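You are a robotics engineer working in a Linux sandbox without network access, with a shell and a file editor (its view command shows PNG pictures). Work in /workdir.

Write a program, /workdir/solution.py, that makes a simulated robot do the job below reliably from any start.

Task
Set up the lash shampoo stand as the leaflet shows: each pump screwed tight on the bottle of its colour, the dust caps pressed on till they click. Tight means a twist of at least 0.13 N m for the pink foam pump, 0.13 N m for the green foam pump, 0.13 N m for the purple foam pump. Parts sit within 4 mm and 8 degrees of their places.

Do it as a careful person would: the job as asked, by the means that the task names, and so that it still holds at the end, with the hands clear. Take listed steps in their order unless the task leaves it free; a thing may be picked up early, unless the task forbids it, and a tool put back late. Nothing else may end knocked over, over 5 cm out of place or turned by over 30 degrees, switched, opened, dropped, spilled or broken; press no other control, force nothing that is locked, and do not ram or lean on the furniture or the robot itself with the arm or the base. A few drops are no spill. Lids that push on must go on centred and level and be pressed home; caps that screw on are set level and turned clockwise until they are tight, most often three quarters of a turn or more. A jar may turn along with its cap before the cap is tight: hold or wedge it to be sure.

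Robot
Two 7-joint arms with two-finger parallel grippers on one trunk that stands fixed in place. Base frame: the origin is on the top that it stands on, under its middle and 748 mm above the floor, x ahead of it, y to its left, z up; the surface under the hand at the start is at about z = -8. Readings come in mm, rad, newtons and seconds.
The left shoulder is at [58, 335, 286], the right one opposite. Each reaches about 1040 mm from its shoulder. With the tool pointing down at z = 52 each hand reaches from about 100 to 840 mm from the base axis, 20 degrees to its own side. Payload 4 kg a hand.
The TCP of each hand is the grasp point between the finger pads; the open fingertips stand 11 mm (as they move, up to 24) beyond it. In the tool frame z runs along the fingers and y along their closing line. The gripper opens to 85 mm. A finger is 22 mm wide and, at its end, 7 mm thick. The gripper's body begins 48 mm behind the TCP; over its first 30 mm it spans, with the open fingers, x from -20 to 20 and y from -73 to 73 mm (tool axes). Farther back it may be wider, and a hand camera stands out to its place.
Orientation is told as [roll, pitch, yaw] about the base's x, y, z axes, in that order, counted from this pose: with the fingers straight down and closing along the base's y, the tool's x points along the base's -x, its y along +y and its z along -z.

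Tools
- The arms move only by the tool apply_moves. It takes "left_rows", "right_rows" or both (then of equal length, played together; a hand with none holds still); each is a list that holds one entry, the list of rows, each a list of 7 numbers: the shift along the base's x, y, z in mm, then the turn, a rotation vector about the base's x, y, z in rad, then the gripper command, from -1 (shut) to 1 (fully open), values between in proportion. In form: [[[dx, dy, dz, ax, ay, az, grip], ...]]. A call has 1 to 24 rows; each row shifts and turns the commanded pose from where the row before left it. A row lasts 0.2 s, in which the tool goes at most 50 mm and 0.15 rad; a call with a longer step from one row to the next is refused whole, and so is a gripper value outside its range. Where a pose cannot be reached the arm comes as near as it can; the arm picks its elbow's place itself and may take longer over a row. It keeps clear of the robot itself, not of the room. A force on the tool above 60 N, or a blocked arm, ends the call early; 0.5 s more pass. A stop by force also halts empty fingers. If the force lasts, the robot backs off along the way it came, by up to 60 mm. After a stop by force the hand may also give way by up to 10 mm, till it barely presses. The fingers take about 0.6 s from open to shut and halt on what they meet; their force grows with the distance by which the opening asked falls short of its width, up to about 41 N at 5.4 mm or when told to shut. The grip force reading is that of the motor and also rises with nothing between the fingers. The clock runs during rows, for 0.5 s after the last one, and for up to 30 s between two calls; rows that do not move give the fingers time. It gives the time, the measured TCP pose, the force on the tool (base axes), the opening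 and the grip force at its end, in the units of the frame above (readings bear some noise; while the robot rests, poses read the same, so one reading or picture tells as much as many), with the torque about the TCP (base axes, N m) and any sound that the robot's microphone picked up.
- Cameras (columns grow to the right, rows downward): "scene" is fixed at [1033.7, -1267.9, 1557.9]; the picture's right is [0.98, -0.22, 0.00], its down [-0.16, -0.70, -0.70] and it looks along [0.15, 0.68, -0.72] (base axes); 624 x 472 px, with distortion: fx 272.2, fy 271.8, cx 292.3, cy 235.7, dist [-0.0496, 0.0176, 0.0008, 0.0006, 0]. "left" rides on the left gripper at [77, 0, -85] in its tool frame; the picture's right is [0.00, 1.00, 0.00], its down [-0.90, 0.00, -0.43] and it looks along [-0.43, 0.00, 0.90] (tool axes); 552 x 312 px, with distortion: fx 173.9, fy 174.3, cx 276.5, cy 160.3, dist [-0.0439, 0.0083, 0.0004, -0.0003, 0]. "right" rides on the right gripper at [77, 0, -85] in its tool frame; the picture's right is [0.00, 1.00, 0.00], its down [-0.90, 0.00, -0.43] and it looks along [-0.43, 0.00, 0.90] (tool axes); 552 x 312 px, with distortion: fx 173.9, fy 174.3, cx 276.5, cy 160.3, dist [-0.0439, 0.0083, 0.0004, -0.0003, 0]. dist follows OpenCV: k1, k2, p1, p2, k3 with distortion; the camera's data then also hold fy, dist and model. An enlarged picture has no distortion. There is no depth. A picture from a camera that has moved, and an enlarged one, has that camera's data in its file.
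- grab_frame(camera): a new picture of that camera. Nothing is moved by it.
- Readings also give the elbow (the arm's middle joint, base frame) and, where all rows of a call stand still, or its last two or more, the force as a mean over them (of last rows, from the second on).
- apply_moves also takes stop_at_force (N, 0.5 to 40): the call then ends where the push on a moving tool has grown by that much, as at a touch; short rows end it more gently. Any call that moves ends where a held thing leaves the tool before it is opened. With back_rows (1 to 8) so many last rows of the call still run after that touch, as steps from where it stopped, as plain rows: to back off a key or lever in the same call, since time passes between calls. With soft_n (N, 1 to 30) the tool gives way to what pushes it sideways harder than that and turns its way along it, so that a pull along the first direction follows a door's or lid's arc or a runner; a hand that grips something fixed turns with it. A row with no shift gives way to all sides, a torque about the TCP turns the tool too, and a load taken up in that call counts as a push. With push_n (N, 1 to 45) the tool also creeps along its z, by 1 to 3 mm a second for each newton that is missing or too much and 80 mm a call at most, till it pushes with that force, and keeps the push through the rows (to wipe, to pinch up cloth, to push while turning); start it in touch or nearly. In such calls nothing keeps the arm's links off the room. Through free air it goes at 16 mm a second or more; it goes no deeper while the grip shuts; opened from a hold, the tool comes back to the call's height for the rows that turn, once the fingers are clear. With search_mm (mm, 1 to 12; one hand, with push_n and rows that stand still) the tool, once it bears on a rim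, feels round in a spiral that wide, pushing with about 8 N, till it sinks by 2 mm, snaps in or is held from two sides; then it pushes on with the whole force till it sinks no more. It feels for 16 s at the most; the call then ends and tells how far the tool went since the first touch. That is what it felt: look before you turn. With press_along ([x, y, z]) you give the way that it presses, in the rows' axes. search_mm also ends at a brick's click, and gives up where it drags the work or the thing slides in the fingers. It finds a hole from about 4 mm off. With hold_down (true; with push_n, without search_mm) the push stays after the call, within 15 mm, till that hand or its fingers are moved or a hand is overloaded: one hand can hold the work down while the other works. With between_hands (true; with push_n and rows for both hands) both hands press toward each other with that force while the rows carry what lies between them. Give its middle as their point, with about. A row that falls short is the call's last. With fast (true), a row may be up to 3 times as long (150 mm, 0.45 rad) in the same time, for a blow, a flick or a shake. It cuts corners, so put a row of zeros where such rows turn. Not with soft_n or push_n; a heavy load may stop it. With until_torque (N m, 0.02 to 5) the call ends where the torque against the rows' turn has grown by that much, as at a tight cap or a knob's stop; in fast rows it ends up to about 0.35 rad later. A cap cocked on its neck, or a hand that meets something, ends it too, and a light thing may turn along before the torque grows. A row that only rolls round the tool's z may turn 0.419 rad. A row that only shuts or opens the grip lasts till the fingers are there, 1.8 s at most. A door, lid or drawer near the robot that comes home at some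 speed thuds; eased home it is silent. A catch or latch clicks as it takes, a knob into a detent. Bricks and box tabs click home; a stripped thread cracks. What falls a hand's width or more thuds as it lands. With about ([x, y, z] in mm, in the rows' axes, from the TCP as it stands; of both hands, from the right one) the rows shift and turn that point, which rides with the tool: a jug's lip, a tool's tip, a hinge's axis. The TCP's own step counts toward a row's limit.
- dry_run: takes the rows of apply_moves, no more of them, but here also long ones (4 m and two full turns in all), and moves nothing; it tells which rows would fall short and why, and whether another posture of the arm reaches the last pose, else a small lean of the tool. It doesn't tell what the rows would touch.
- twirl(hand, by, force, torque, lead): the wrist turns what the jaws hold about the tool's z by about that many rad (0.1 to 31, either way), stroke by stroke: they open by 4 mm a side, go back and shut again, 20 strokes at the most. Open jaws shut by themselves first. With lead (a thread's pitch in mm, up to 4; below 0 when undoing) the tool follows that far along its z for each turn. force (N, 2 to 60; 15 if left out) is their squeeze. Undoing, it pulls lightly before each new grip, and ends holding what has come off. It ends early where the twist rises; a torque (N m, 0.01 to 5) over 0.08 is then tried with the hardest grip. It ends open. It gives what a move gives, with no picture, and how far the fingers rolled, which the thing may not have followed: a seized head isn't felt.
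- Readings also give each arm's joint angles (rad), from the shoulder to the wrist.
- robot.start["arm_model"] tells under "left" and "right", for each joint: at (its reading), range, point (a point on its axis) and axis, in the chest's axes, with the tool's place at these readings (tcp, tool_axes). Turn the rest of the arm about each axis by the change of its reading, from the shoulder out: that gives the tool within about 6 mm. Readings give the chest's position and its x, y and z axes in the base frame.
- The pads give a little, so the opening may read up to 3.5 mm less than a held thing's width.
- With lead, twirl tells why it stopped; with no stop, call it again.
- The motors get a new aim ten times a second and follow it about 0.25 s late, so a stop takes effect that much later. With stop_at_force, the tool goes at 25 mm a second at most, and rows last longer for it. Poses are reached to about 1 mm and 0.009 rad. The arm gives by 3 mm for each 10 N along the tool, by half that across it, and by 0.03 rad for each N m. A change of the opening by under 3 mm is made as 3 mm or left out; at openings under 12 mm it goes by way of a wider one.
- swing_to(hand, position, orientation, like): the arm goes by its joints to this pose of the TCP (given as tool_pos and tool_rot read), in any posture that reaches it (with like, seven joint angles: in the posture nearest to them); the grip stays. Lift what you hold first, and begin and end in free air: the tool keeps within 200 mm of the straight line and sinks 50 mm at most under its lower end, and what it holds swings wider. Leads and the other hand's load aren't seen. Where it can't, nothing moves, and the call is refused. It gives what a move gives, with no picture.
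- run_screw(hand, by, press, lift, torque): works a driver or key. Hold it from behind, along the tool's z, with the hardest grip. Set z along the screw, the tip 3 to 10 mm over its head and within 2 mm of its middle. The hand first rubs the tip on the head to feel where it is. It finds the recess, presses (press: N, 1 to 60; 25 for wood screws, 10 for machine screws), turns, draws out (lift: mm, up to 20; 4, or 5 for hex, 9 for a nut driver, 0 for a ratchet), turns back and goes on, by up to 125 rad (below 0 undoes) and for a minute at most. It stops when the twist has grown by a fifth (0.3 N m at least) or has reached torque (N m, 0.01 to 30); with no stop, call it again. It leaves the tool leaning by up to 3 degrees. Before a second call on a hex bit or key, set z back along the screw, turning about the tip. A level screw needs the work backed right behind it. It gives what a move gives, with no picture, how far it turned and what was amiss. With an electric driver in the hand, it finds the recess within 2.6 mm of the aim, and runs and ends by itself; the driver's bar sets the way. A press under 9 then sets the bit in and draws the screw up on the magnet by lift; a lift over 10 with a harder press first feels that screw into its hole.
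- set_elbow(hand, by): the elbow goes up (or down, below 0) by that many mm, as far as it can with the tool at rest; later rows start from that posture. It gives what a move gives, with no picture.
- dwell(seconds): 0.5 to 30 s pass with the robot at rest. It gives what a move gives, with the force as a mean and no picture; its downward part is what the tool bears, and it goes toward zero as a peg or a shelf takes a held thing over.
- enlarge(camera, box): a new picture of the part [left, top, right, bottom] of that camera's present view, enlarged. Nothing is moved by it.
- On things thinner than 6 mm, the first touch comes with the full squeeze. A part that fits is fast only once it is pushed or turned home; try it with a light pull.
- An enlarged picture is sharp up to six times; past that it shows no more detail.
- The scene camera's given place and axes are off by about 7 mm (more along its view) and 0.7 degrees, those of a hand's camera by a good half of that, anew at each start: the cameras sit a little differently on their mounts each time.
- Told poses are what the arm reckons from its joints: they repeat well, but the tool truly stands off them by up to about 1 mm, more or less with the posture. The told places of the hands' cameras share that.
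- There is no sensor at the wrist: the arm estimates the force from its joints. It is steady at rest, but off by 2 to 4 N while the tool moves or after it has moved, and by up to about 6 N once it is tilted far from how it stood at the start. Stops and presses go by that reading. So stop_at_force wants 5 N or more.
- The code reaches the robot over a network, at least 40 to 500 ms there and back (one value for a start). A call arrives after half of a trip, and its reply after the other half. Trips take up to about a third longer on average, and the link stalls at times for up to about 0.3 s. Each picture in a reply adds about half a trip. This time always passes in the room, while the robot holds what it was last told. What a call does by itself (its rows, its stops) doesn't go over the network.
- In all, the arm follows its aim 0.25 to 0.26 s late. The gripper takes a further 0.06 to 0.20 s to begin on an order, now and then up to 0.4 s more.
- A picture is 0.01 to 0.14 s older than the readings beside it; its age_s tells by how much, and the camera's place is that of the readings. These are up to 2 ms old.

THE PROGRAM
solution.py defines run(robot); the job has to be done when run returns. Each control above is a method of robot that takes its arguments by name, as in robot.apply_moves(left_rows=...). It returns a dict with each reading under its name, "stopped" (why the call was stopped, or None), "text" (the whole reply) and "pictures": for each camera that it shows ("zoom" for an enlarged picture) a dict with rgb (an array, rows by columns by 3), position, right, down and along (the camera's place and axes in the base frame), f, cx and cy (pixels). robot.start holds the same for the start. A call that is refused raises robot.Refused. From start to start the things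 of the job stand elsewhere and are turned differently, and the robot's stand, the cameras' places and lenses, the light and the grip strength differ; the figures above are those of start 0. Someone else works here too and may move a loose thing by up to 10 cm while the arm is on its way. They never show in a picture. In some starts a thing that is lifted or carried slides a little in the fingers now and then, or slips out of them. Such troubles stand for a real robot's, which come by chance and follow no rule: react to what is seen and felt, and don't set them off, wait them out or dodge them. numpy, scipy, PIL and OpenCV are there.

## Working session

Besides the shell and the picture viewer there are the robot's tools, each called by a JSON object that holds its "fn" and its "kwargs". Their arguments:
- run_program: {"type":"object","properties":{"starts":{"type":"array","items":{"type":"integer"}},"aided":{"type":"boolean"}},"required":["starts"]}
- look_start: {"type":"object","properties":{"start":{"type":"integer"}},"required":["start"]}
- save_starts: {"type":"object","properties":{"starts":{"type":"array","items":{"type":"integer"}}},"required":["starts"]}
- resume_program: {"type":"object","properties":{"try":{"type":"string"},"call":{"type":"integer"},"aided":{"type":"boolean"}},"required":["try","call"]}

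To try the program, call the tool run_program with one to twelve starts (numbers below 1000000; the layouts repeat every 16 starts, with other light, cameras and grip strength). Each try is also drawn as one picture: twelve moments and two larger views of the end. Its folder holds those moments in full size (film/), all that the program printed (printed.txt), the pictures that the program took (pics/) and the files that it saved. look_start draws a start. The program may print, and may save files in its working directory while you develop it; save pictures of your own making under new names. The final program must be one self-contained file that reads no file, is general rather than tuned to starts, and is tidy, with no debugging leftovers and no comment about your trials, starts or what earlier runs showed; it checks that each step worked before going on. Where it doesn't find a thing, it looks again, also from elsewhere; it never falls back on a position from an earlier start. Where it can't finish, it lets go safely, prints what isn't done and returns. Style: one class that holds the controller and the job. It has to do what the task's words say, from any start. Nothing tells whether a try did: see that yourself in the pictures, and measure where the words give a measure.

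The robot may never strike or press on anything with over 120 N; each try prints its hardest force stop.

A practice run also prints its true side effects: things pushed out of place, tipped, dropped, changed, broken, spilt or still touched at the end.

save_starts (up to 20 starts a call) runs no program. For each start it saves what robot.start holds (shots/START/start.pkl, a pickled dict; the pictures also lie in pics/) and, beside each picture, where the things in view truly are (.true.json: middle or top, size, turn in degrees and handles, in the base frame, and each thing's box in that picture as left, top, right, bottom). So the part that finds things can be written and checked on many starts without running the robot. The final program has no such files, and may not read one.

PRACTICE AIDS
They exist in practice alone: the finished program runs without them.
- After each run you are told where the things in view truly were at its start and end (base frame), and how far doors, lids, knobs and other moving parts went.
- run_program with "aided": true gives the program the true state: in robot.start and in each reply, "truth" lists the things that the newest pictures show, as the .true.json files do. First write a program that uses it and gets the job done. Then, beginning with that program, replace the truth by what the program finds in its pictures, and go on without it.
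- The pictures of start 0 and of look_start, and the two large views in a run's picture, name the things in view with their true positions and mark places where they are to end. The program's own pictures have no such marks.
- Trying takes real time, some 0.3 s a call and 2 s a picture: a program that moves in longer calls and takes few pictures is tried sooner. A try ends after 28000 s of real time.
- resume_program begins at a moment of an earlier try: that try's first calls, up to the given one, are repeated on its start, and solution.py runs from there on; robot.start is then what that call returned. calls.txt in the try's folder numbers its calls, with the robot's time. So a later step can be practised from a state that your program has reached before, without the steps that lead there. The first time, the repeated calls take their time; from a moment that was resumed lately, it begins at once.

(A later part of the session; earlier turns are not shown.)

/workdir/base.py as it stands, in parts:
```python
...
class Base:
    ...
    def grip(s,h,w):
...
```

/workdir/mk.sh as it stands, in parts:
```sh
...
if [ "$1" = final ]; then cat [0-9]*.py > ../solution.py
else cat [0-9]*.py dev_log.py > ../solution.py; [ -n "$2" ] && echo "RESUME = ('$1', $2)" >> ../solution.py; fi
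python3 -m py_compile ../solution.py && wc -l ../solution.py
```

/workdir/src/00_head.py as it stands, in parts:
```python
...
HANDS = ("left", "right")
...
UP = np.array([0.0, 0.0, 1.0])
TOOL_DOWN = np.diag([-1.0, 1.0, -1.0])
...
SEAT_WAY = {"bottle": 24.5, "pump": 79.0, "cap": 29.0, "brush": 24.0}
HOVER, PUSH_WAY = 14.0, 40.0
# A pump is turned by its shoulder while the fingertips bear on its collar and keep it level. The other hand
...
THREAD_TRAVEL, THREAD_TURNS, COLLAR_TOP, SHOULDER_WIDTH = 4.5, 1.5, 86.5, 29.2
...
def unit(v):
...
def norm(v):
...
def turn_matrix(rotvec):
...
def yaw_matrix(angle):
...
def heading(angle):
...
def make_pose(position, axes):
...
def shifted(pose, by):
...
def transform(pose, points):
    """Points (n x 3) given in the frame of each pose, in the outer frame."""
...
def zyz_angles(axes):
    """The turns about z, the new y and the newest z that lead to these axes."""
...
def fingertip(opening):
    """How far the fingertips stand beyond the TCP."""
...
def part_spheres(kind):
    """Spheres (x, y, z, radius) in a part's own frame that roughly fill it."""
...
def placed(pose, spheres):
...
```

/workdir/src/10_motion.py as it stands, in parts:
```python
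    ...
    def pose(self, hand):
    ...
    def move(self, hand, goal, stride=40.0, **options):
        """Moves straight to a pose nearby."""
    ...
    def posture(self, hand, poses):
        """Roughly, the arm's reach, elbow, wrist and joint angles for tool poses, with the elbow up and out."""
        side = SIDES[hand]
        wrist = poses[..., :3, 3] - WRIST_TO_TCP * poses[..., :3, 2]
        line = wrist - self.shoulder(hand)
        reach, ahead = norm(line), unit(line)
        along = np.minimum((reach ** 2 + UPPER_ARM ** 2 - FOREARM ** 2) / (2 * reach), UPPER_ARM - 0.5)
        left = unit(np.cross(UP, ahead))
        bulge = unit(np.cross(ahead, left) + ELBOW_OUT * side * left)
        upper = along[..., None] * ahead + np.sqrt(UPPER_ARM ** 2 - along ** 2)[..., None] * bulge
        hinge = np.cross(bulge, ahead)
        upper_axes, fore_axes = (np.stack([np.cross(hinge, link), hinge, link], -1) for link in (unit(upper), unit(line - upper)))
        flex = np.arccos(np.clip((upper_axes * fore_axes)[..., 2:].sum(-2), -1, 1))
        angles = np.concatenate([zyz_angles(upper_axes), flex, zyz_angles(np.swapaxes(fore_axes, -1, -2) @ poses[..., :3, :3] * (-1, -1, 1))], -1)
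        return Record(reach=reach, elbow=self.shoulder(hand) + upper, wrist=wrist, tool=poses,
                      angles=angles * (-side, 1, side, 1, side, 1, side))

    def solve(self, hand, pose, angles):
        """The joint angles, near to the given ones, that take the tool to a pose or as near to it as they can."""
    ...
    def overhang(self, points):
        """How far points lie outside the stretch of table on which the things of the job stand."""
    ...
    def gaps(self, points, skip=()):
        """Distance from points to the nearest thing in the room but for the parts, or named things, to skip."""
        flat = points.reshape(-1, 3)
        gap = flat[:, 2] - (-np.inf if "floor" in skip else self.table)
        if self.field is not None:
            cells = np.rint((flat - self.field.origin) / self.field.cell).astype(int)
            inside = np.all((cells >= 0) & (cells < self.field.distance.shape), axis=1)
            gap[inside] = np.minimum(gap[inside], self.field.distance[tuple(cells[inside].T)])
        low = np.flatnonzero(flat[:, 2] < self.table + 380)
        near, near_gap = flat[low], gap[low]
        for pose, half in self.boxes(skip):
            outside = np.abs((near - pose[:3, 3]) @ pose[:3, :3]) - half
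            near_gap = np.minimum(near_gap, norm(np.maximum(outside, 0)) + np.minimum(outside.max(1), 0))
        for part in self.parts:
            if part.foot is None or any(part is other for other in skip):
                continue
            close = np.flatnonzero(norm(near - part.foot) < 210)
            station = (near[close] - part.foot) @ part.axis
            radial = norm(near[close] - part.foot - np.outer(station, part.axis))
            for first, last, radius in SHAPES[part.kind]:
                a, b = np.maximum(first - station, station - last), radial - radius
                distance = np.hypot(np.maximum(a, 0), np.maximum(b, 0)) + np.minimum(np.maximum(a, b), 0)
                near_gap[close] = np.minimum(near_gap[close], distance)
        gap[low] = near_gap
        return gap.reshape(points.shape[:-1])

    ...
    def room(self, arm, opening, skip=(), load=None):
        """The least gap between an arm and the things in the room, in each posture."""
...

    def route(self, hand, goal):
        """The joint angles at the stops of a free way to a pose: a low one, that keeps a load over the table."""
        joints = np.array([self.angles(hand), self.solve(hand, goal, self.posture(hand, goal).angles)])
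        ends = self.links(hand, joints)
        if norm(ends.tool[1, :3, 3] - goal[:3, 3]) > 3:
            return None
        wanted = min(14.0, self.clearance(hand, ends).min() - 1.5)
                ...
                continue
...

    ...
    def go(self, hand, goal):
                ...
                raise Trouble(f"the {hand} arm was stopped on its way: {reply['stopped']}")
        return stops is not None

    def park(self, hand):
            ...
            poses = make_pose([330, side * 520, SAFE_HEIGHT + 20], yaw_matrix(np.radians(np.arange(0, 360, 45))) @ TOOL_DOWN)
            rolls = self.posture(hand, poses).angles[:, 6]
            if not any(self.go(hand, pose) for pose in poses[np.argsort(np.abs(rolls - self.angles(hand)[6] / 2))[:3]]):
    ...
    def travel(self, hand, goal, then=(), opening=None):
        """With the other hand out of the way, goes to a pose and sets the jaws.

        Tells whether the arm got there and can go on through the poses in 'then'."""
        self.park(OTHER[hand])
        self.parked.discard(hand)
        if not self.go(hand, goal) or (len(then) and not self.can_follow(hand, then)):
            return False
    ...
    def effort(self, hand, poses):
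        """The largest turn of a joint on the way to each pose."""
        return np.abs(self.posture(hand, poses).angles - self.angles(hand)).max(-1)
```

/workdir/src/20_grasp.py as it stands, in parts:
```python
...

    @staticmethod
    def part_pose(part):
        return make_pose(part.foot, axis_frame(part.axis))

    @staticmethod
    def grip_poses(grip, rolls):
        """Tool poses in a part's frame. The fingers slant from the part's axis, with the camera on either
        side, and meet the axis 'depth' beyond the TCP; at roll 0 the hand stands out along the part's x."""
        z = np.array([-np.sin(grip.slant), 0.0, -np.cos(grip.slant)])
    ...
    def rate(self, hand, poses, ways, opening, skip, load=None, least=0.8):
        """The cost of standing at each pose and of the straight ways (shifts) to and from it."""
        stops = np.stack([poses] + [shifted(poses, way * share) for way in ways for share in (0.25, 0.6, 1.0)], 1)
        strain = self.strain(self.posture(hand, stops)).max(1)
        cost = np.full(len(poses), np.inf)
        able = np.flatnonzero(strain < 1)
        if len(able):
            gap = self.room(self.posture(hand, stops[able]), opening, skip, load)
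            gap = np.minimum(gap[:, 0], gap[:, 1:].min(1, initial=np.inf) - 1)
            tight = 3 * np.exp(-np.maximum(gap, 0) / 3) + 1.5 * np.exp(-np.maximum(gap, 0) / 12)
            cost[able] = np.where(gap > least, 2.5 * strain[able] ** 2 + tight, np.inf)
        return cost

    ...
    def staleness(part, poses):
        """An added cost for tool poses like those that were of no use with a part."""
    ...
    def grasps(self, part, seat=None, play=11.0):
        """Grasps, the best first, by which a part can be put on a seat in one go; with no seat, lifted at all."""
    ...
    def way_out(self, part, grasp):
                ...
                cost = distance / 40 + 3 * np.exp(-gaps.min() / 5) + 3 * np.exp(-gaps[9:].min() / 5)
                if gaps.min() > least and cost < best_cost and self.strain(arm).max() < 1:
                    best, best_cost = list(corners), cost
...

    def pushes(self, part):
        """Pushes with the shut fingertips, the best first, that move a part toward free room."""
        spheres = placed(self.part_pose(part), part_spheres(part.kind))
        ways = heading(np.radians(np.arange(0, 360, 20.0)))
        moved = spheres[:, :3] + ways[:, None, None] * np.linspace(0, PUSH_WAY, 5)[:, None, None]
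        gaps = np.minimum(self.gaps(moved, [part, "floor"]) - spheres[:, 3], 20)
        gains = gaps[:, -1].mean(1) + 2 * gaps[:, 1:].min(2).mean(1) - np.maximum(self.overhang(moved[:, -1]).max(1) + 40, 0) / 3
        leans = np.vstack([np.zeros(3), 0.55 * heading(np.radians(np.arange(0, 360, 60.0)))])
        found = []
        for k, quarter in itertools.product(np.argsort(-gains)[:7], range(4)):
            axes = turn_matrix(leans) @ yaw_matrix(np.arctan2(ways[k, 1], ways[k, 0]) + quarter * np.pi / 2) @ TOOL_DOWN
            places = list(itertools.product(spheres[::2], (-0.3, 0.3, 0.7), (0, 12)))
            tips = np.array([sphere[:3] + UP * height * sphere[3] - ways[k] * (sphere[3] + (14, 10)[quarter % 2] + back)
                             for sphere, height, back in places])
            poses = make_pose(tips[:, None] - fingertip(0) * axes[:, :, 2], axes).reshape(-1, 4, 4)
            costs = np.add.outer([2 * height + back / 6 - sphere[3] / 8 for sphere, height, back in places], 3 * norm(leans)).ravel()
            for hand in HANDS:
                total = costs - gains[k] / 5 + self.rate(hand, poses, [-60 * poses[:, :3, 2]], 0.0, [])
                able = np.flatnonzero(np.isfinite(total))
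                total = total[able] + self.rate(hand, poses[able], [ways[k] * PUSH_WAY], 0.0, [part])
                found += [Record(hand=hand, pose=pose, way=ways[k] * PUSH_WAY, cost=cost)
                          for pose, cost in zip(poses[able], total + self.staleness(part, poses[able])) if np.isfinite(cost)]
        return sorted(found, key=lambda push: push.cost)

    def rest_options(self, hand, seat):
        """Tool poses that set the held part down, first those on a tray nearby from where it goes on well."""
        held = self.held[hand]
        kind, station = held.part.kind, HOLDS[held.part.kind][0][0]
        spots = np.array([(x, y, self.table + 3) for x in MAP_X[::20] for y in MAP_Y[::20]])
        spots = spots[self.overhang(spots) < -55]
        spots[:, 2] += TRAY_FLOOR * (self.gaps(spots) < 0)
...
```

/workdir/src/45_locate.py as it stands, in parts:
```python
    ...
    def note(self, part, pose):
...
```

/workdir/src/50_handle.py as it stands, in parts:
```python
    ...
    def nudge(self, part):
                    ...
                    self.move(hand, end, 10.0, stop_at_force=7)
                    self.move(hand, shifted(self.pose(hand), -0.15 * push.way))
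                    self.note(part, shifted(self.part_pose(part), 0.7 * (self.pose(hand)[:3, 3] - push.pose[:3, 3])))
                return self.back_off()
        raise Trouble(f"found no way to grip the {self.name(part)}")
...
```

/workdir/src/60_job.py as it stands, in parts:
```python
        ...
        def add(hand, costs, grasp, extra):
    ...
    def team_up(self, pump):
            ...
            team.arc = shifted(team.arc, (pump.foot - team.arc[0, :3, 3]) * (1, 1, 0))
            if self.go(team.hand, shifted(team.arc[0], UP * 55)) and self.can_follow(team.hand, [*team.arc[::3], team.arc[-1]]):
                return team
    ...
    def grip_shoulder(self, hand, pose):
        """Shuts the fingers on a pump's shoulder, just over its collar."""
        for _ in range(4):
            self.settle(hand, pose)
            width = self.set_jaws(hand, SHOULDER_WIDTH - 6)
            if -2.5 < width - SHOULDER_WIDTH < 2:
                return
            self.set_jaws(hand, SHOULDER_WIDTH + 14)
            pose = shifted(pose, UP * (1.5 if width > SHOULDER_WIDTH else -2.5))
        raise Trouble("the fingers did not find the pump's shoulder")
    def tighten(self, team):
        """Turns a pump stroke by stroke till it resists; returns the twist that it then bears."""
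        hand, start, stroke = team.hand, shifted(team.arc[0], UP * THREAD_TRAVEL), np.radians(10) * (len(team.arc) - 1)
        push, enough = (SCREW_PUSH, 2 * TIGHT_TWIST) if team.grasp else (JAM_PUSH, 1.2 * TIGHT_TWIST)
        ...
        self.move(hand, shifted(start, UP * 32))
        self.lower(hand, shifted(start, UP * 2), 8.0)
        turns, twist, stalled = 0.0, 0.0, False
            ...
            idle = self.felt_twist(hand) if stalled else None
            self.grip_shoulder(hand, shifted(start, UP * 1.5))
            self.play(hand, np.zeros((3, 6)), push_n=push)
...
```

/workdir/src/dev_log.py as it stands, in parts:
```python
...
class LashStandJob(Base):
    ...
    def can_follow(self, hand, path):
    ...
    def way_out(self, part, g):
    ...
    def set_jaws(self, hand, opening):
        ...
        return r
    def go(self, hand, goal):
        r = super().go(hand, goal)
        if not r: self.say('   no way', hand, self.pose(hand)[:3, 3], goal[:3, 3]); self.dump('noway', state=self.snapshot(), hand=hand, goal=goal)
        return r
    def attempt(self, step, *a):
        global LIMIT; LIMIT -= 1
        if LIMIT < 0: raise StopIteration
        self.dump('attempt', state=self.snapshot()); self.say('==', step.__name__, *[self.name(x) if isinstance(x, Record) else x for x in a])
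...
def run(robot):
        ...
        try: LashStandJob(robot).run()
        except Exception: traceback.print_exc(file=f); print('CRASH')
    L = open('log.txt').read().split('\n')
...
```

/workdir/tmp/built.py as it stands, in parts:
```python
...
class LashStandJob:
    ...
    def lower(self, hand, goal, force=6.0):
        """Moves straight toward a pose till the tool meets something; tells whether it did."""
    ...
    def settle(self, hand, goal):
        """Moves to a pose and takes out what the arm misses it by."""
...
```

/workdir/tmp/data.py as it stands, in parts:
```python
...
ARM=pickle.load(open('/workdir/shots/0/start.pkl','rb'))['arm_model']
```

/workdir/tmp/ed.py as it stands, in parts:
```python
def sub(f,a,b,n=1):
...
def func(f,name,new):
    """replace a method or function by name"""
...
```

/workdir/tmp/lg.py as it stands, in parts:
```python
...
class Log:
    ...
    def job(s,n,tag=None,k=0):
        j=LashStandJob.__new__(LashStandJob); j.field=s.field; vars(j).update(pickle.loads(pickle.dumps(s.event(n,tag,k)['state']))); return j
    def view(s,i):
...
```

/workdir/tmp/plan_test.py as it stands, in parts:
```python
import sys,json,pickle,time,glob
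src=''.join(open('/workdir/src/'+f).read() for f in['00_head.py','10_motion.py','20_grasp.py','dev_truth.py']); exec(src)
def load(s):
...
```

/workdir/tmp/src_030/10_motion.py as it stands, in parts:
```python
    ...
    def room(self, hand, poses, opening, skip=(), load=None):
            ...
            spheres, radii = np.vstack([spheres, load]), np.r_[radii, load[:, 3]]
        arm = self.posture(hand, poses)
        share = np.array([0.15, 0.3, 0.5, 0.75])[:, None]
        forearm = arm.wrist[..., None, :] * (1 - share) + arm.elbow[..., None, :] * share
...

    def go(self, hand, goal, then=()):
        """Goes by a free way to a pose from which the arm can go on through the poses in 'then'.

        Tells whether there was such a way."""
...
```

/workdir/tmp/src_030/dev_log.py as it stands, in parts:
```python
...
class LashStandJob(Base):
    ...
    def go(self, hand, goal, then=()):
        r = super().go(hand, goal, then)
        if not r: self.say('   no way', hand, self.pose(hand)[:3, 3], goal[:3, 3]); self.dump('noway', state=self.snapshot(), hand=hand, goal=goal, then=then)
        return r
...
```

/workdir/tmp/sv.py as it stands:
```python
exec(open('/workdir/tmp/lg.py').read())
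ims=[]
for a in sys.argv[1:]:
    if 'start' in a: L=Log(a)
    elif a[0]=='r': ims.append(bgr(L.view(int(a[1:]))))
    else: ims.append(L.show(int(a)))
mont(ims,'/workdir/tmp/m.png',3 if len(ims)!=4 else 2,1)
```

```bash
cd /workdir; python3 - <<'E'
exec(open('tmp/ed.py').read())
J='60_job.py'
sub(J,'''        for _ in range(4):
            self.settle(hand, pose)
            width = self.set_jaws(hand, SHOULDER_WIDTH - 6)
            if -2.5 < width - SHOULDER_WIDTH < 2:''','''        for tries in range(5):
            self.settle(hand, pose)
            width = self.set_jaws(hand, SHOULDER_WIDTH - 7)
            if -1 - tries / 2 < width - SHOULDER_WIDTH < 2:''')
sub(J,'else -2.5))','else -2.0))')
sub(J,'shifted(team.arc[0], UP * THREAD_TRAVEL)','shifted(team.arc[0], UP * (THREAD_TRAVEL + 1))')
sub(J,'self.lower(hand, shifted(start, UP * 2), 8.0)','self.lower(hand, start, 8.0)')
sub(J,'self.grip_shoulder(hand, shifted(start, UP * 1.5))','self.grip_shoulder(hand, start)')
sub('dev_log.py','raise StopIteration','raise KeyboardInterrupt')
sub('dev_log.py',"        except Exception: trace","        except KeyboardInterrupt: print('limit')\n        except Exception: trace")
E
echo "import resource; print(resource.getrusage(0).ru_maxrss//1024)" >> tmp/t_bear.py; python3 tmp/t_bear.py 0 2 2>&1 | cut -c1-400; grep -v 'dry run\|no way' runs/030_start56/printed.txt | awk '/install pink pump/{f=1} f' | head -40 | cut -c1-190
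```

```text
028_start45
   {'stand': [-0.4, 0.1, 0.4, 0.1], 'leaflet': [-2.1, 0.9, 0.0, -0.2], 'rack': [-0.7, 0.9, 0.4, -0.3], 'pump tray': [-1.4, 0.6, 0.4, -0.2], 'sockets': [-0.5, 0.6, 0.4, -0.4], 'bottle tray': [-0.1, 1.3, 0.4, -0.4]} [-68.0, 0.0, 68.0] 33s
   [1.4, 0.7, 1.8, 1.5, 1.4, 1.4, 0.9, 0.8, 0.5, 0.6, 0.6]
028_start62
   {'stand': [0.7, -0.2, 0.5, -0.1], 'leaflet': [-10.8, -10.7, 1.4, -0.1], 'rack': [1.1, -0.2, 0.5, 0.1], 'pump tray': [1.0, -0.3, 0.5, 0.2], 'sockets': [-0.1, -0.1, 0.5, -0.2], 'bottle tray': [-0.9, 1.4, 0.5, -0.4]} [-68.0, 0.0, 68.0] 37s
   [1.0, 1.4, 0.9, 1.4, 2.1, 1.9, 1.3, 0.8, 1.0, 1.3, 1.3]
435
[355 497s cpu89] == install pink pump
[355 497s cpu89] locate pink pump
[361 506s cpu90]  recognise pink pump 4.0 [358, 361] True 0.42 col 1.00 [626.7 299.2  15.8] moved [ 0.   0.2 -0.5] err [0.4 0.6 0.8] tilt 90/89 yaw -29.0
[361 506s cpu92] nudge pink pump
[361 506s cpu93] back_off
[362 514s cpu94] == install pink pump
[362 514s cpu94] locate pink pump
[368 520s cpu94]  recognise pink pump 4.0 [365, 368] True 0.45 col 1.00 [626.7 299.2  15.9] moved [0. 0. 0.] err [0.4 0.6 0.8] tilt 90/89 yaw -29.0
[368 520s cpu96] nudge pink pump
[368 520s cpu98] back_off
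[369 527s cpu98] == install pink pump
[369 527s cpu98] locate pink pump
[375 534s cpu98]  recognise pink pump 4.0 [372, 375] True 0.41 col 1.00 [626.6 299.3  15.5] moved [-0.   0.1 -0.4] err [0.3 0.7 0.4] tilt 90/89 yaw -29.0
[375 534s cpu100] nudge pink pump
[375 534s cpu102] back_off
[376 540s cpu102] == install green pump
[376 540s cpu102] locate green pump
[382 548s cpu103]  recognise green pump 4.0 [379, 382] True 0.45 col 1.00 [658.3 262.   15.6] moved [ 1.   0.4 -1.6] err [0.3 0.5 0.4] tilt 89/89 yaw -10.0
[382 548s cpu104] grasp left st38 sl114 side1 d21 c6.7 [ 21.7 -12.5  85. ]
[386 558s cpu104] confirm 0.47 moved [-0.3 -0.7 -0.1] err [ 0.  -0.2  0.3] tilt 89/89 yaw -10.0
[392 567s cpu104] jaws -5.5 4.8 56.4
[396 572s cpu104] hold slid 1.3 scores 0.35 0.36 w 4.8 err [-0.2  0.1 -0. ] tilt 88/89 yaw -10.0
[396 572s cpu104] set_down left
[398 577s cpu106]     ! ['heard: thud', 'stopped in row 7 (left hand): the held thing left the tool'] [678.8, 200.3, 113.8] [0.5, -1.0, 1.2]
Setback: the green pump slipped out of the fingers.
[398 577s cpu106] back_off
[399 578s cpu106]  jaws 10.0 9.9 0.0
[400 580s cpu107] == install green pump
[400 580s cpu107] locate green pump
[413 602s cpu108]  search green pump 4 [(0.34, [708.0, 239.0, 20.0], -0.3), (0.34, [708.0, 239.0, 20.0], -0.3), (0.1, [438.0, 36.0, 35.0], -1.0), (0.04, [713.0, 280.0, 73.0], 1.0)]
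[419 612s cpu109]  recognise green pump 4.0 [416, 419] True 0.47 col 1.00 [708.1 238.9  20.6] moved [-0.2 -0.1  0.7] err [ 0.5 -0.1  0.9] tilt 107/106 yaw -6.0
[419 612s cpu109]  recognise pink pump 2.0 [416, 419] True 0.44 col 1.00 [626.9 298.9  16.2] moved [ 0.2 -0.4  0.7] err [0.4 0.4 0.3] tilt 90/90 yaw -34.0
[419 612s cpu110] grasp left st77 sl114 side-1 d11 c1.8 [ 0.  0. 85.]
[422 617s cpu110] confirm 0.40 moved [ 0.2 -0.1  0. ] err [ 0.7 -0.2  0.9] tilt 107/106 yaw -6.0
[428 626s cpu110] jaws 27.0 36.3 59.1
[432 631s cpu110] hold slid 0.5 scores 0.30 0.30 w 36.3 err [0.  0.7 0.6] tilt 107/106 yaw -6.0
[432 631s cpu110] carry left
[432 631s cpu110] set_down left
[436 642s cpu113]  hold slid 0.2 scores 0.32 0.32 w 36.3 err [-0.1  0.4  0.6] tilt 90/89 yaw 155.0
[438 646s cpu113]     ! ['stopped in row 4 (left hand): F'] [682.1, 204.6, 27.1] [0.4, 1.6, 0.9]
```

```bash
cd /workdir; python3 tmp/sv.py 030_start56 358 361 379 382; grep -E '==|Setback|nudge' runs/030_start56/printed.txt | cut -c1-100 | tail -42 | tr '\n' ';'; grep -E 'recognise pink pump' runs/030_start56/printed.txt | tail -1
```

```text
[683 1066s cpu118] == install green pump;Setback: the green pump did not come tight.;[783 1251s cpu119] == install purple pump;Setback: the purple pump did not come tight.;[942 1523s cpu126] == install purple pump;Setback: the purple pump did not come tight.;[1042 1710s cpu128] == install purple pump;Setback: the purple pump did not come tight.;[1155 1914s cpu130] == install purple pump;Setback: the purple pump did not come tight.;[1256 2102s cpu131] == install green pump;Setback: the green pump did not come tight.;[1357 2277s cpu133] == install purple pump;Setback: the purple pump did not come tight.;[1467 2477s cpu135] == install pink pump;[1475 2492s cpu137] nudge pink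 pump;Setback: found no way to grip the pink pump.;[1476 2498s cpu139] == install green pump;Setback: the green pump did not come tight.;[1583 2680s cpu141] == install purple pump;Setback: the purple pump did not come tight.;[1691 2874s cpu143] == install pink pump;[1698 2888s cpu145] nudge pink pump;Setback: found no way to grip the pink pump.;[1699 2894s cpu147] == install green pump;Setback: the green pump did not come tight.;[1806 3077s cpu149] == install purple pump;Setback: the purple pump did not come tight.;[1908 3266s cpu151] == install pink pump;[1915 3282s cpu153] nudge pink pump;Setback: found no way to grip the pink pump.;[1916 3288s cpu156] == install purple pump;Setback: the purple pump did not come tight.;[2025 3477s cpu158] == install green pump;Setback: the green pump did not come tight.;[2130 3668s cpu160] == install pink pump;[2137 3683s cpu162] nudge pink pump;Setback: found no way to grip the pink pump.;[2138 3689s cpu164] == install green pump;Setback: the green pump did not come tight.;[2242 3867s cpu165] == clear_hand left;[2245 3875s cpu165] == clear_hand right;[2137 3683s cpu160]  recognise pink pump 4.0 [2133, 2137] True 0.41 col 1.00 [627.  298.3  16.3] moved [-0.1  0.  -0.1] err [ 0.5 -0.2  0.5] tilt 91/90 yaw -34.0
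```

View /workdir/tmp/m.png

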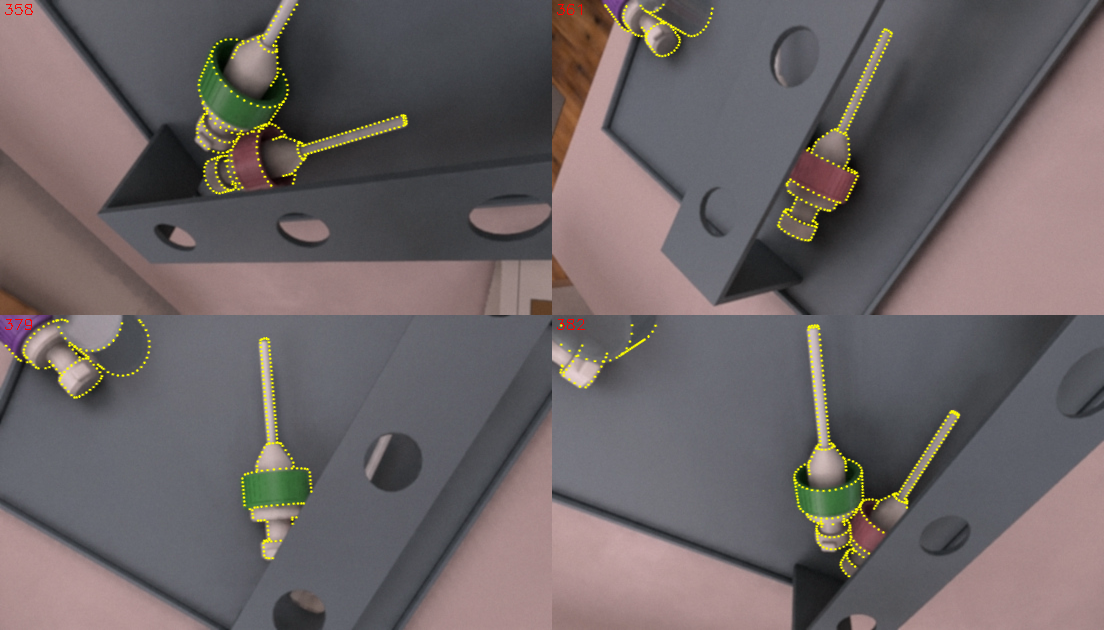

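```bash
cd /workdir; python3 - <<'E'
exec(open('tmp/ed.py').read())
F='10_motion.py'; H='00_head.py'; J='60_job.py'; K='50_handle.py'; D='dev_log.py'; G='20_grasp.py'
sub(F,'''        """Roughly, the arm's reach, elbow, wrist and joint angles for tool poses, with the elbow up and out."""''','''        """Roughly, the arm's reach, elbow, wrist and joint angles for tool poses, with the elbow up and out.

        The angles come in two sets, the second with the wrist flipped."""''')
sub(F,'''        angles = np.concatenate([zyz_angles(upper_axes), flex, zyz_angles(np.swapaxes(fore_axes, -1, -2) @ poses[..., :3, :3] * (-1, -1, 1))], -1)
''','''        in_forearm = np.swapaxes(fore_axes, -1, -2) @ poses[..., :3, :3] * (-1, -1, 1)
        angles = np.concatenate([zyz_angles(upper_axes), flex, zyz_angles(in_forearm)], -1)
        flipped = (angles - np.pi * np.sign(angles) * (0, 0, 0, 0, 1, 0, 1)) * (1, 1, 1, 1, 1, -1, 1)
''')
sub(F,'angles=angles * (-side','angles=np.array([angles, flipped]) * (-side')
func(F,'strain','''
    @staticmethod
    def strain(posture):
        """For either set of angles: zero for an easy posture, rising to one at the joints' ends."""
        azimuth, _, _, _, twist, bend, roll = np.moveaxis(np.abs(posture.angles), -1, 0)
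        return functools.reduce(np.maximum, [0, (posture.reach - 670) / 58, (340 - posture.reach) / 75, (azimuth - 2.3) / 0.6,
                                             twist - 1.6, (bend - 1.65) / 0.33, (0.55 - bend) / 0.35, (roll - 2.3) / 0.6])
''')
sub(F,'def route(self, hand, goal):','def route(self, hand, goal, then):')
sub(F,'''        joints = np.array([self.angles(hand), self.solve(hand, goal, self.posture(hand, goal).angles)])
''','''        onward = self.posture(hand, np.array([goal, *then]))
        costs = self.strain(onward).max(1) ** 2 + 0.05 * np.abs(onward.angles[:, 0] - self.angles(hand)).max(1)
        joints = np.array([self.angles(hand), self.solve(hand, goal, onward.angles[costs.argmin(), 0])])
''')
sub(F,'''    def go(self, hand, goal):
        """Swings an arm to a pose by a free way, and tells whether there was one."""
        stops = self.route(hand, goal)''','''    def go(self, hand, goal, then=()):
        """Swings an arm to a pose; tells whether it got there and can go on through the poses in 'then'."""
        stops = self.route(hand, goal, then)''')
sub(F,'        return stops is not None\n','        return stops is not None and (len(then) == 0 or self.can_follow(hand, then))\n')
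sub(F,'''        """With the other hand out of the way, goes to a pose and sets the jaws.

        Tells whether the arm got there and can go on through the poses in 'then'."""''','''        """Like go, with the other hand out of the way; at the end, empty jaws are set to an opening."""''')
sub(F,'if not self.go(hand, goal) or (len(then) and not self.can_follow(hand, then)):','if not self.go(hand, goal, then):')
sub(F,'.angles[:, 6]','.angles[0, :, 6]')
sub(F,'''        return np.abs(self.posture(hand, poses).angles - self.angles(hand)).max(-1)''','''        arm = self.posture(hand, poses)
        return np.choose(self.strain(arm).argmin(0), np.abs(arm.angles - self.angles(hand)).max(-1))''')
sub(J,'if self.go(team.hand, shifted(team.arc[0], UP * 55)) and self.can_follow(team.hand, [*team.arc[::3], team.arc[-1]]):','if self.go(team.hand, shifted(team.arc[0], UP * 55), [*team.arc[::3], team.arc[-1]]):')
sub(G,'self.strain(self.posture(hand, stops)).max(1)','self.strain(self.posture(hand, stops)).max(-1).min(0)')
sub(G,'self.strain(arm).max() < 1','self.strain(arm).max(-1).min() < 1')
sub(D,'def go(self, hand, goal):\n        r = super().go(hand, goal)','def go(self, hand, goal, then=()):\n        r = super().go(hand, goal, then)')
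sub(D,'hand=hand, goal=goal)','hand=hand, goal=goal, then=then)')
func(G,'pushes','''
    def pushes(self, part):
        """Pushes with the shut fingertips, the best first, that move a part toward free room."""
        spheres = placed(self.part_pose(part), part_spheres(part.kind))
        shifts = np.vstack([length * heading(np.radians(np.arange(0, 360, 20.0))) for length in PUSH_LENGTHS])
        moved = spheres[:, :3] + shifts[:, None, None] * np.linspace(0.25, 1, 4)[:, None, None]
        gaps = np.minimum(self.gaps(moved, [part, "floor"]) - spheres[:, 3], 20)
        headroom = np.minimum(self.gaps(part.seen_at + shifts + UP * 55, [part, "floor"]), 55)
        gains = (gaps[:, -1].mean(1) + 2 * np.minimum(gaps.min(2), 3).mean(1) + headroom / 2
                 - np.maximum(self.overhang(moved[:, -1]).max(1) + 40, 0) / 3)
        leans = np.vstack([np.zeros(3), 0.55 * heading(np.radians(np.arange(30, 360, 60.0)))]
                          + [lean * heading(np.radians([210, 240, 270, 300, 330])) for lean in (0.85, 1.1)])
        places, found = list(itertools.product(spheres[::-2], (-0.2, 0.4), (0, 12))), []
        for rank, k in enumerate(np.argsort(-gains)):
            way = unit(shifts[k])
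            for quarter, hand in itertools.product(range(4), HANDS):
                axes = yaw_matrix(np.arctan2(way[1], way[0])) @ turn_matrix(leans) @ yaw_matrix(quarter * np.pi / 2) @ TOOL_DOWN
                tips = np.array([sphere[:3] + UP * height * sphere[3] - way * (sphere[3] + (14, 10)[quarter % 2] + back)
                                 for sphere, height, back in places])
                poses = make_pose(tips[:, None] - fingertip(0) * axes[:, :, 2] + np.outer(5 * norm(leans) ** 2, way), axes).reshape(-1, 4, 4)
                ways = np.repeat([shifts[k] + way * (back + 3) for _, _, back in places], len(axes), 0)
                costs = np.add.outer([2 * height + back / 6 - sphere[3] / 8 for sphere, height, back in places], 2 * norm(leans)).ravel()
                costs += self.rate(hand, poses, [-60 * poses[:, :3, 2]], 0.0, []) + self.staleness(part, poses) - gains[k] / 4
                able = np.isfinite(costs)
                costs[able] += self.rate(hand, poses[able], [ways[able]], 0.0, [part])
                found += [Record(hand=hand, pose=poses[i], way=ways[i], cost=costs[i]) for i in np.flatnonzero(np.isfinite(costs))]
            if rank > 5 and len(found) > 20:
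                break
        return sorted(found, key=lambda push: push.cost)
''')
sub(H,'HOVER, PUSH_WAY = 14.0, 40.0','HOVER, PUSH_LENGTHS = 14.0, (20.0, 40.0)')
sub(K,"self.move(hand, shifted(self.pose(hand), -0.15 * push.way))\n                    self.note(part, shifted(self.part_pose(part), 0.7 * (self.pose(hand)[:3, 3] - push.pose[:3, 3])))",
      "self.note(part, shifted(self.part_pose(part), 0.7 * (self.pose(hand)[:3, 3] - push.pose[:3, 3])))\n                    self.move(hand, push.pose, 15.0)")
sub(G,'''        if len(able):
            gap = self.room(self.posture(hand, stops[able]), opening, skip, load)
            gap = np.minimum(gap[:, 0], gap[:, 1:].min(1, initial=np.inf) - 1)
            tight = 3 * np.exp(-np.maximum(gap, 0) / 3) + 1.5 * np.exp(-np.maximum(gap, 0) / 12)
            cost[able] = np.where(gap > least, 2.5 * strain[able] ** 2 + tight, np.inf)
''','''        able = able[self.room(self.posture(hand, poses[able]), opening, skip, load) > least]
        gap = self.room(self.posture(hand, stops[able]), opening, skip, load)
        gap = np.minimum(gap[:, 0], gap[:, 1:].min(1, initial=np.inf) - 1)
        tight = 3 * np.exp(-np.maximum(gap, 0) / 3) + 1.5 * np.exp(-np.maximum(gap, 0) / 12)
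        cost[able] = np.where(gap > least, 2.5 * strain[able] ** 2 + tight, np.inf)
''')
sub(F,'''        flat = points.reshape(-1, 3)
        gap = flat''','''        flat = points.reshape(-1, 3)
        if len(flat) == 0:
            return points[..., 0]
        gap = flat''')
sub('../tmp/lg.py','j.field=s.field;','j.field=s.field; j.arm_model=ARM;')
E
cat > tmp/t_push.py <<'E'
exec(open('/workdir/tmp/lg.py').read())
d=lambda g:'%s st%d sl%d side%d d%d c%.1f'%(g.grip.hand,g.grip.station,round(np.degrees(g.grip.slant)),g.grip.side,g.grip.depth,g.cost)
for run,n,k in (('030_start56',2137,3),('030_start56',361,3),('030_start49',3000,4)):
    j=Log(run).job(n,'recognise'); p=j.parts[k]; print(run,p.seen_at,p.axis,transform(np.linalg.inv(j.fixed['rack']),[p.foot,p.seen_at]),len(p.tried)); p.tried=[]
    for it in range(4):
        G=j.grasps(p) or j.grasps(p,play=5.)
        if G: print(' grasp',d(G[0]),j.way_out(p,G[0])); break
        t=time.time(); P=j.pushes(p); print(' push',len(P),'%.1fs'%(time.time()-t))
        if not P: break
        print('  ',P[0].hand,P[0].pose[:3,2],P[0].way,P[0].cost); j.note(p,shifted(j.part_pose(p),P[0].way*0.8))
E
python3 tmp/t_push.py; ./mk.sh
```

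```text
030_start56 [627.12 298.3   16.41] [ 0.56  0.83 -0.01] [[-35.64  67.08  25.64]
 [ 33.07  73.29  24.63]] 0
 push 63 2.1s
   left [ 0.68 -0.57 -0.45] [ 32.94 -27.64   0.  ] -5.204826457213583
 grasp right st38 sl126 side1 d21 c11.3 [array([ 0.,  0., 18.]), array([ 21.65, -12.5 ,  18.  ]), array([ 21.65, -12.5 ,  85.  ])]
030_start56 [626.67 299.    16.28] [0.55 0.84 0.02] [[-35.24  66.5   23.14]
 [ 33.33  74.08  24.5 ]] 0
 push 59 3.2s
   left [ 0.57 -0.68 -0.45] [  3.99 -22.65   0.  ] 6.206642458522666
 push 28 2.8s
   right [-0.26  0.71 -0.66] [-17.62  14.78   0.  ] 3.905894980980346
 push 24 1.9s
   left [ 0.38 -0.65 -0.66] [-21.5  -37.24   0.  ] -1.9775964219613003
 push 42 3.2s
   left [ 0.38 -0.65 -0.66] [-17.5  -30.31   0.  ] -1.8829747069411409
1916 ../solution.pyTraceback (most recent call last):
  File "/workdir/tmp/t_push.py", line 4, in <module>
    j=Log(run).job(n,'recognise'); p=j.parts[k]; print(run,p.seen_at,p.axis,transform(np.linalg.inv(j.fixed['rack']),[p.foot,p.seen_at]),len(p.tried)); p.tried=[]
                                                                            ~~~~~~~~~^^^^^^^^^^^^^^^^^^^^^^^^^^^^^^^^^^^^^^^^^^^^^^^^^^^
  File "/workdir/tmp/built.py", line 156, in transform
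    return np.asarray(points, float) @ np.swapaxes(pose[..., :3, :3], -1, -2) + pose[..., None, :3, 3]
           ~~~~~~~~~~^^^^^^^^^^^^^^^
ValueError: setting an array element with a sequence. The requested array has an inhomogeneous shape after 1 dimensions. The detected shape was (2,) + inhomogeneous part.
```

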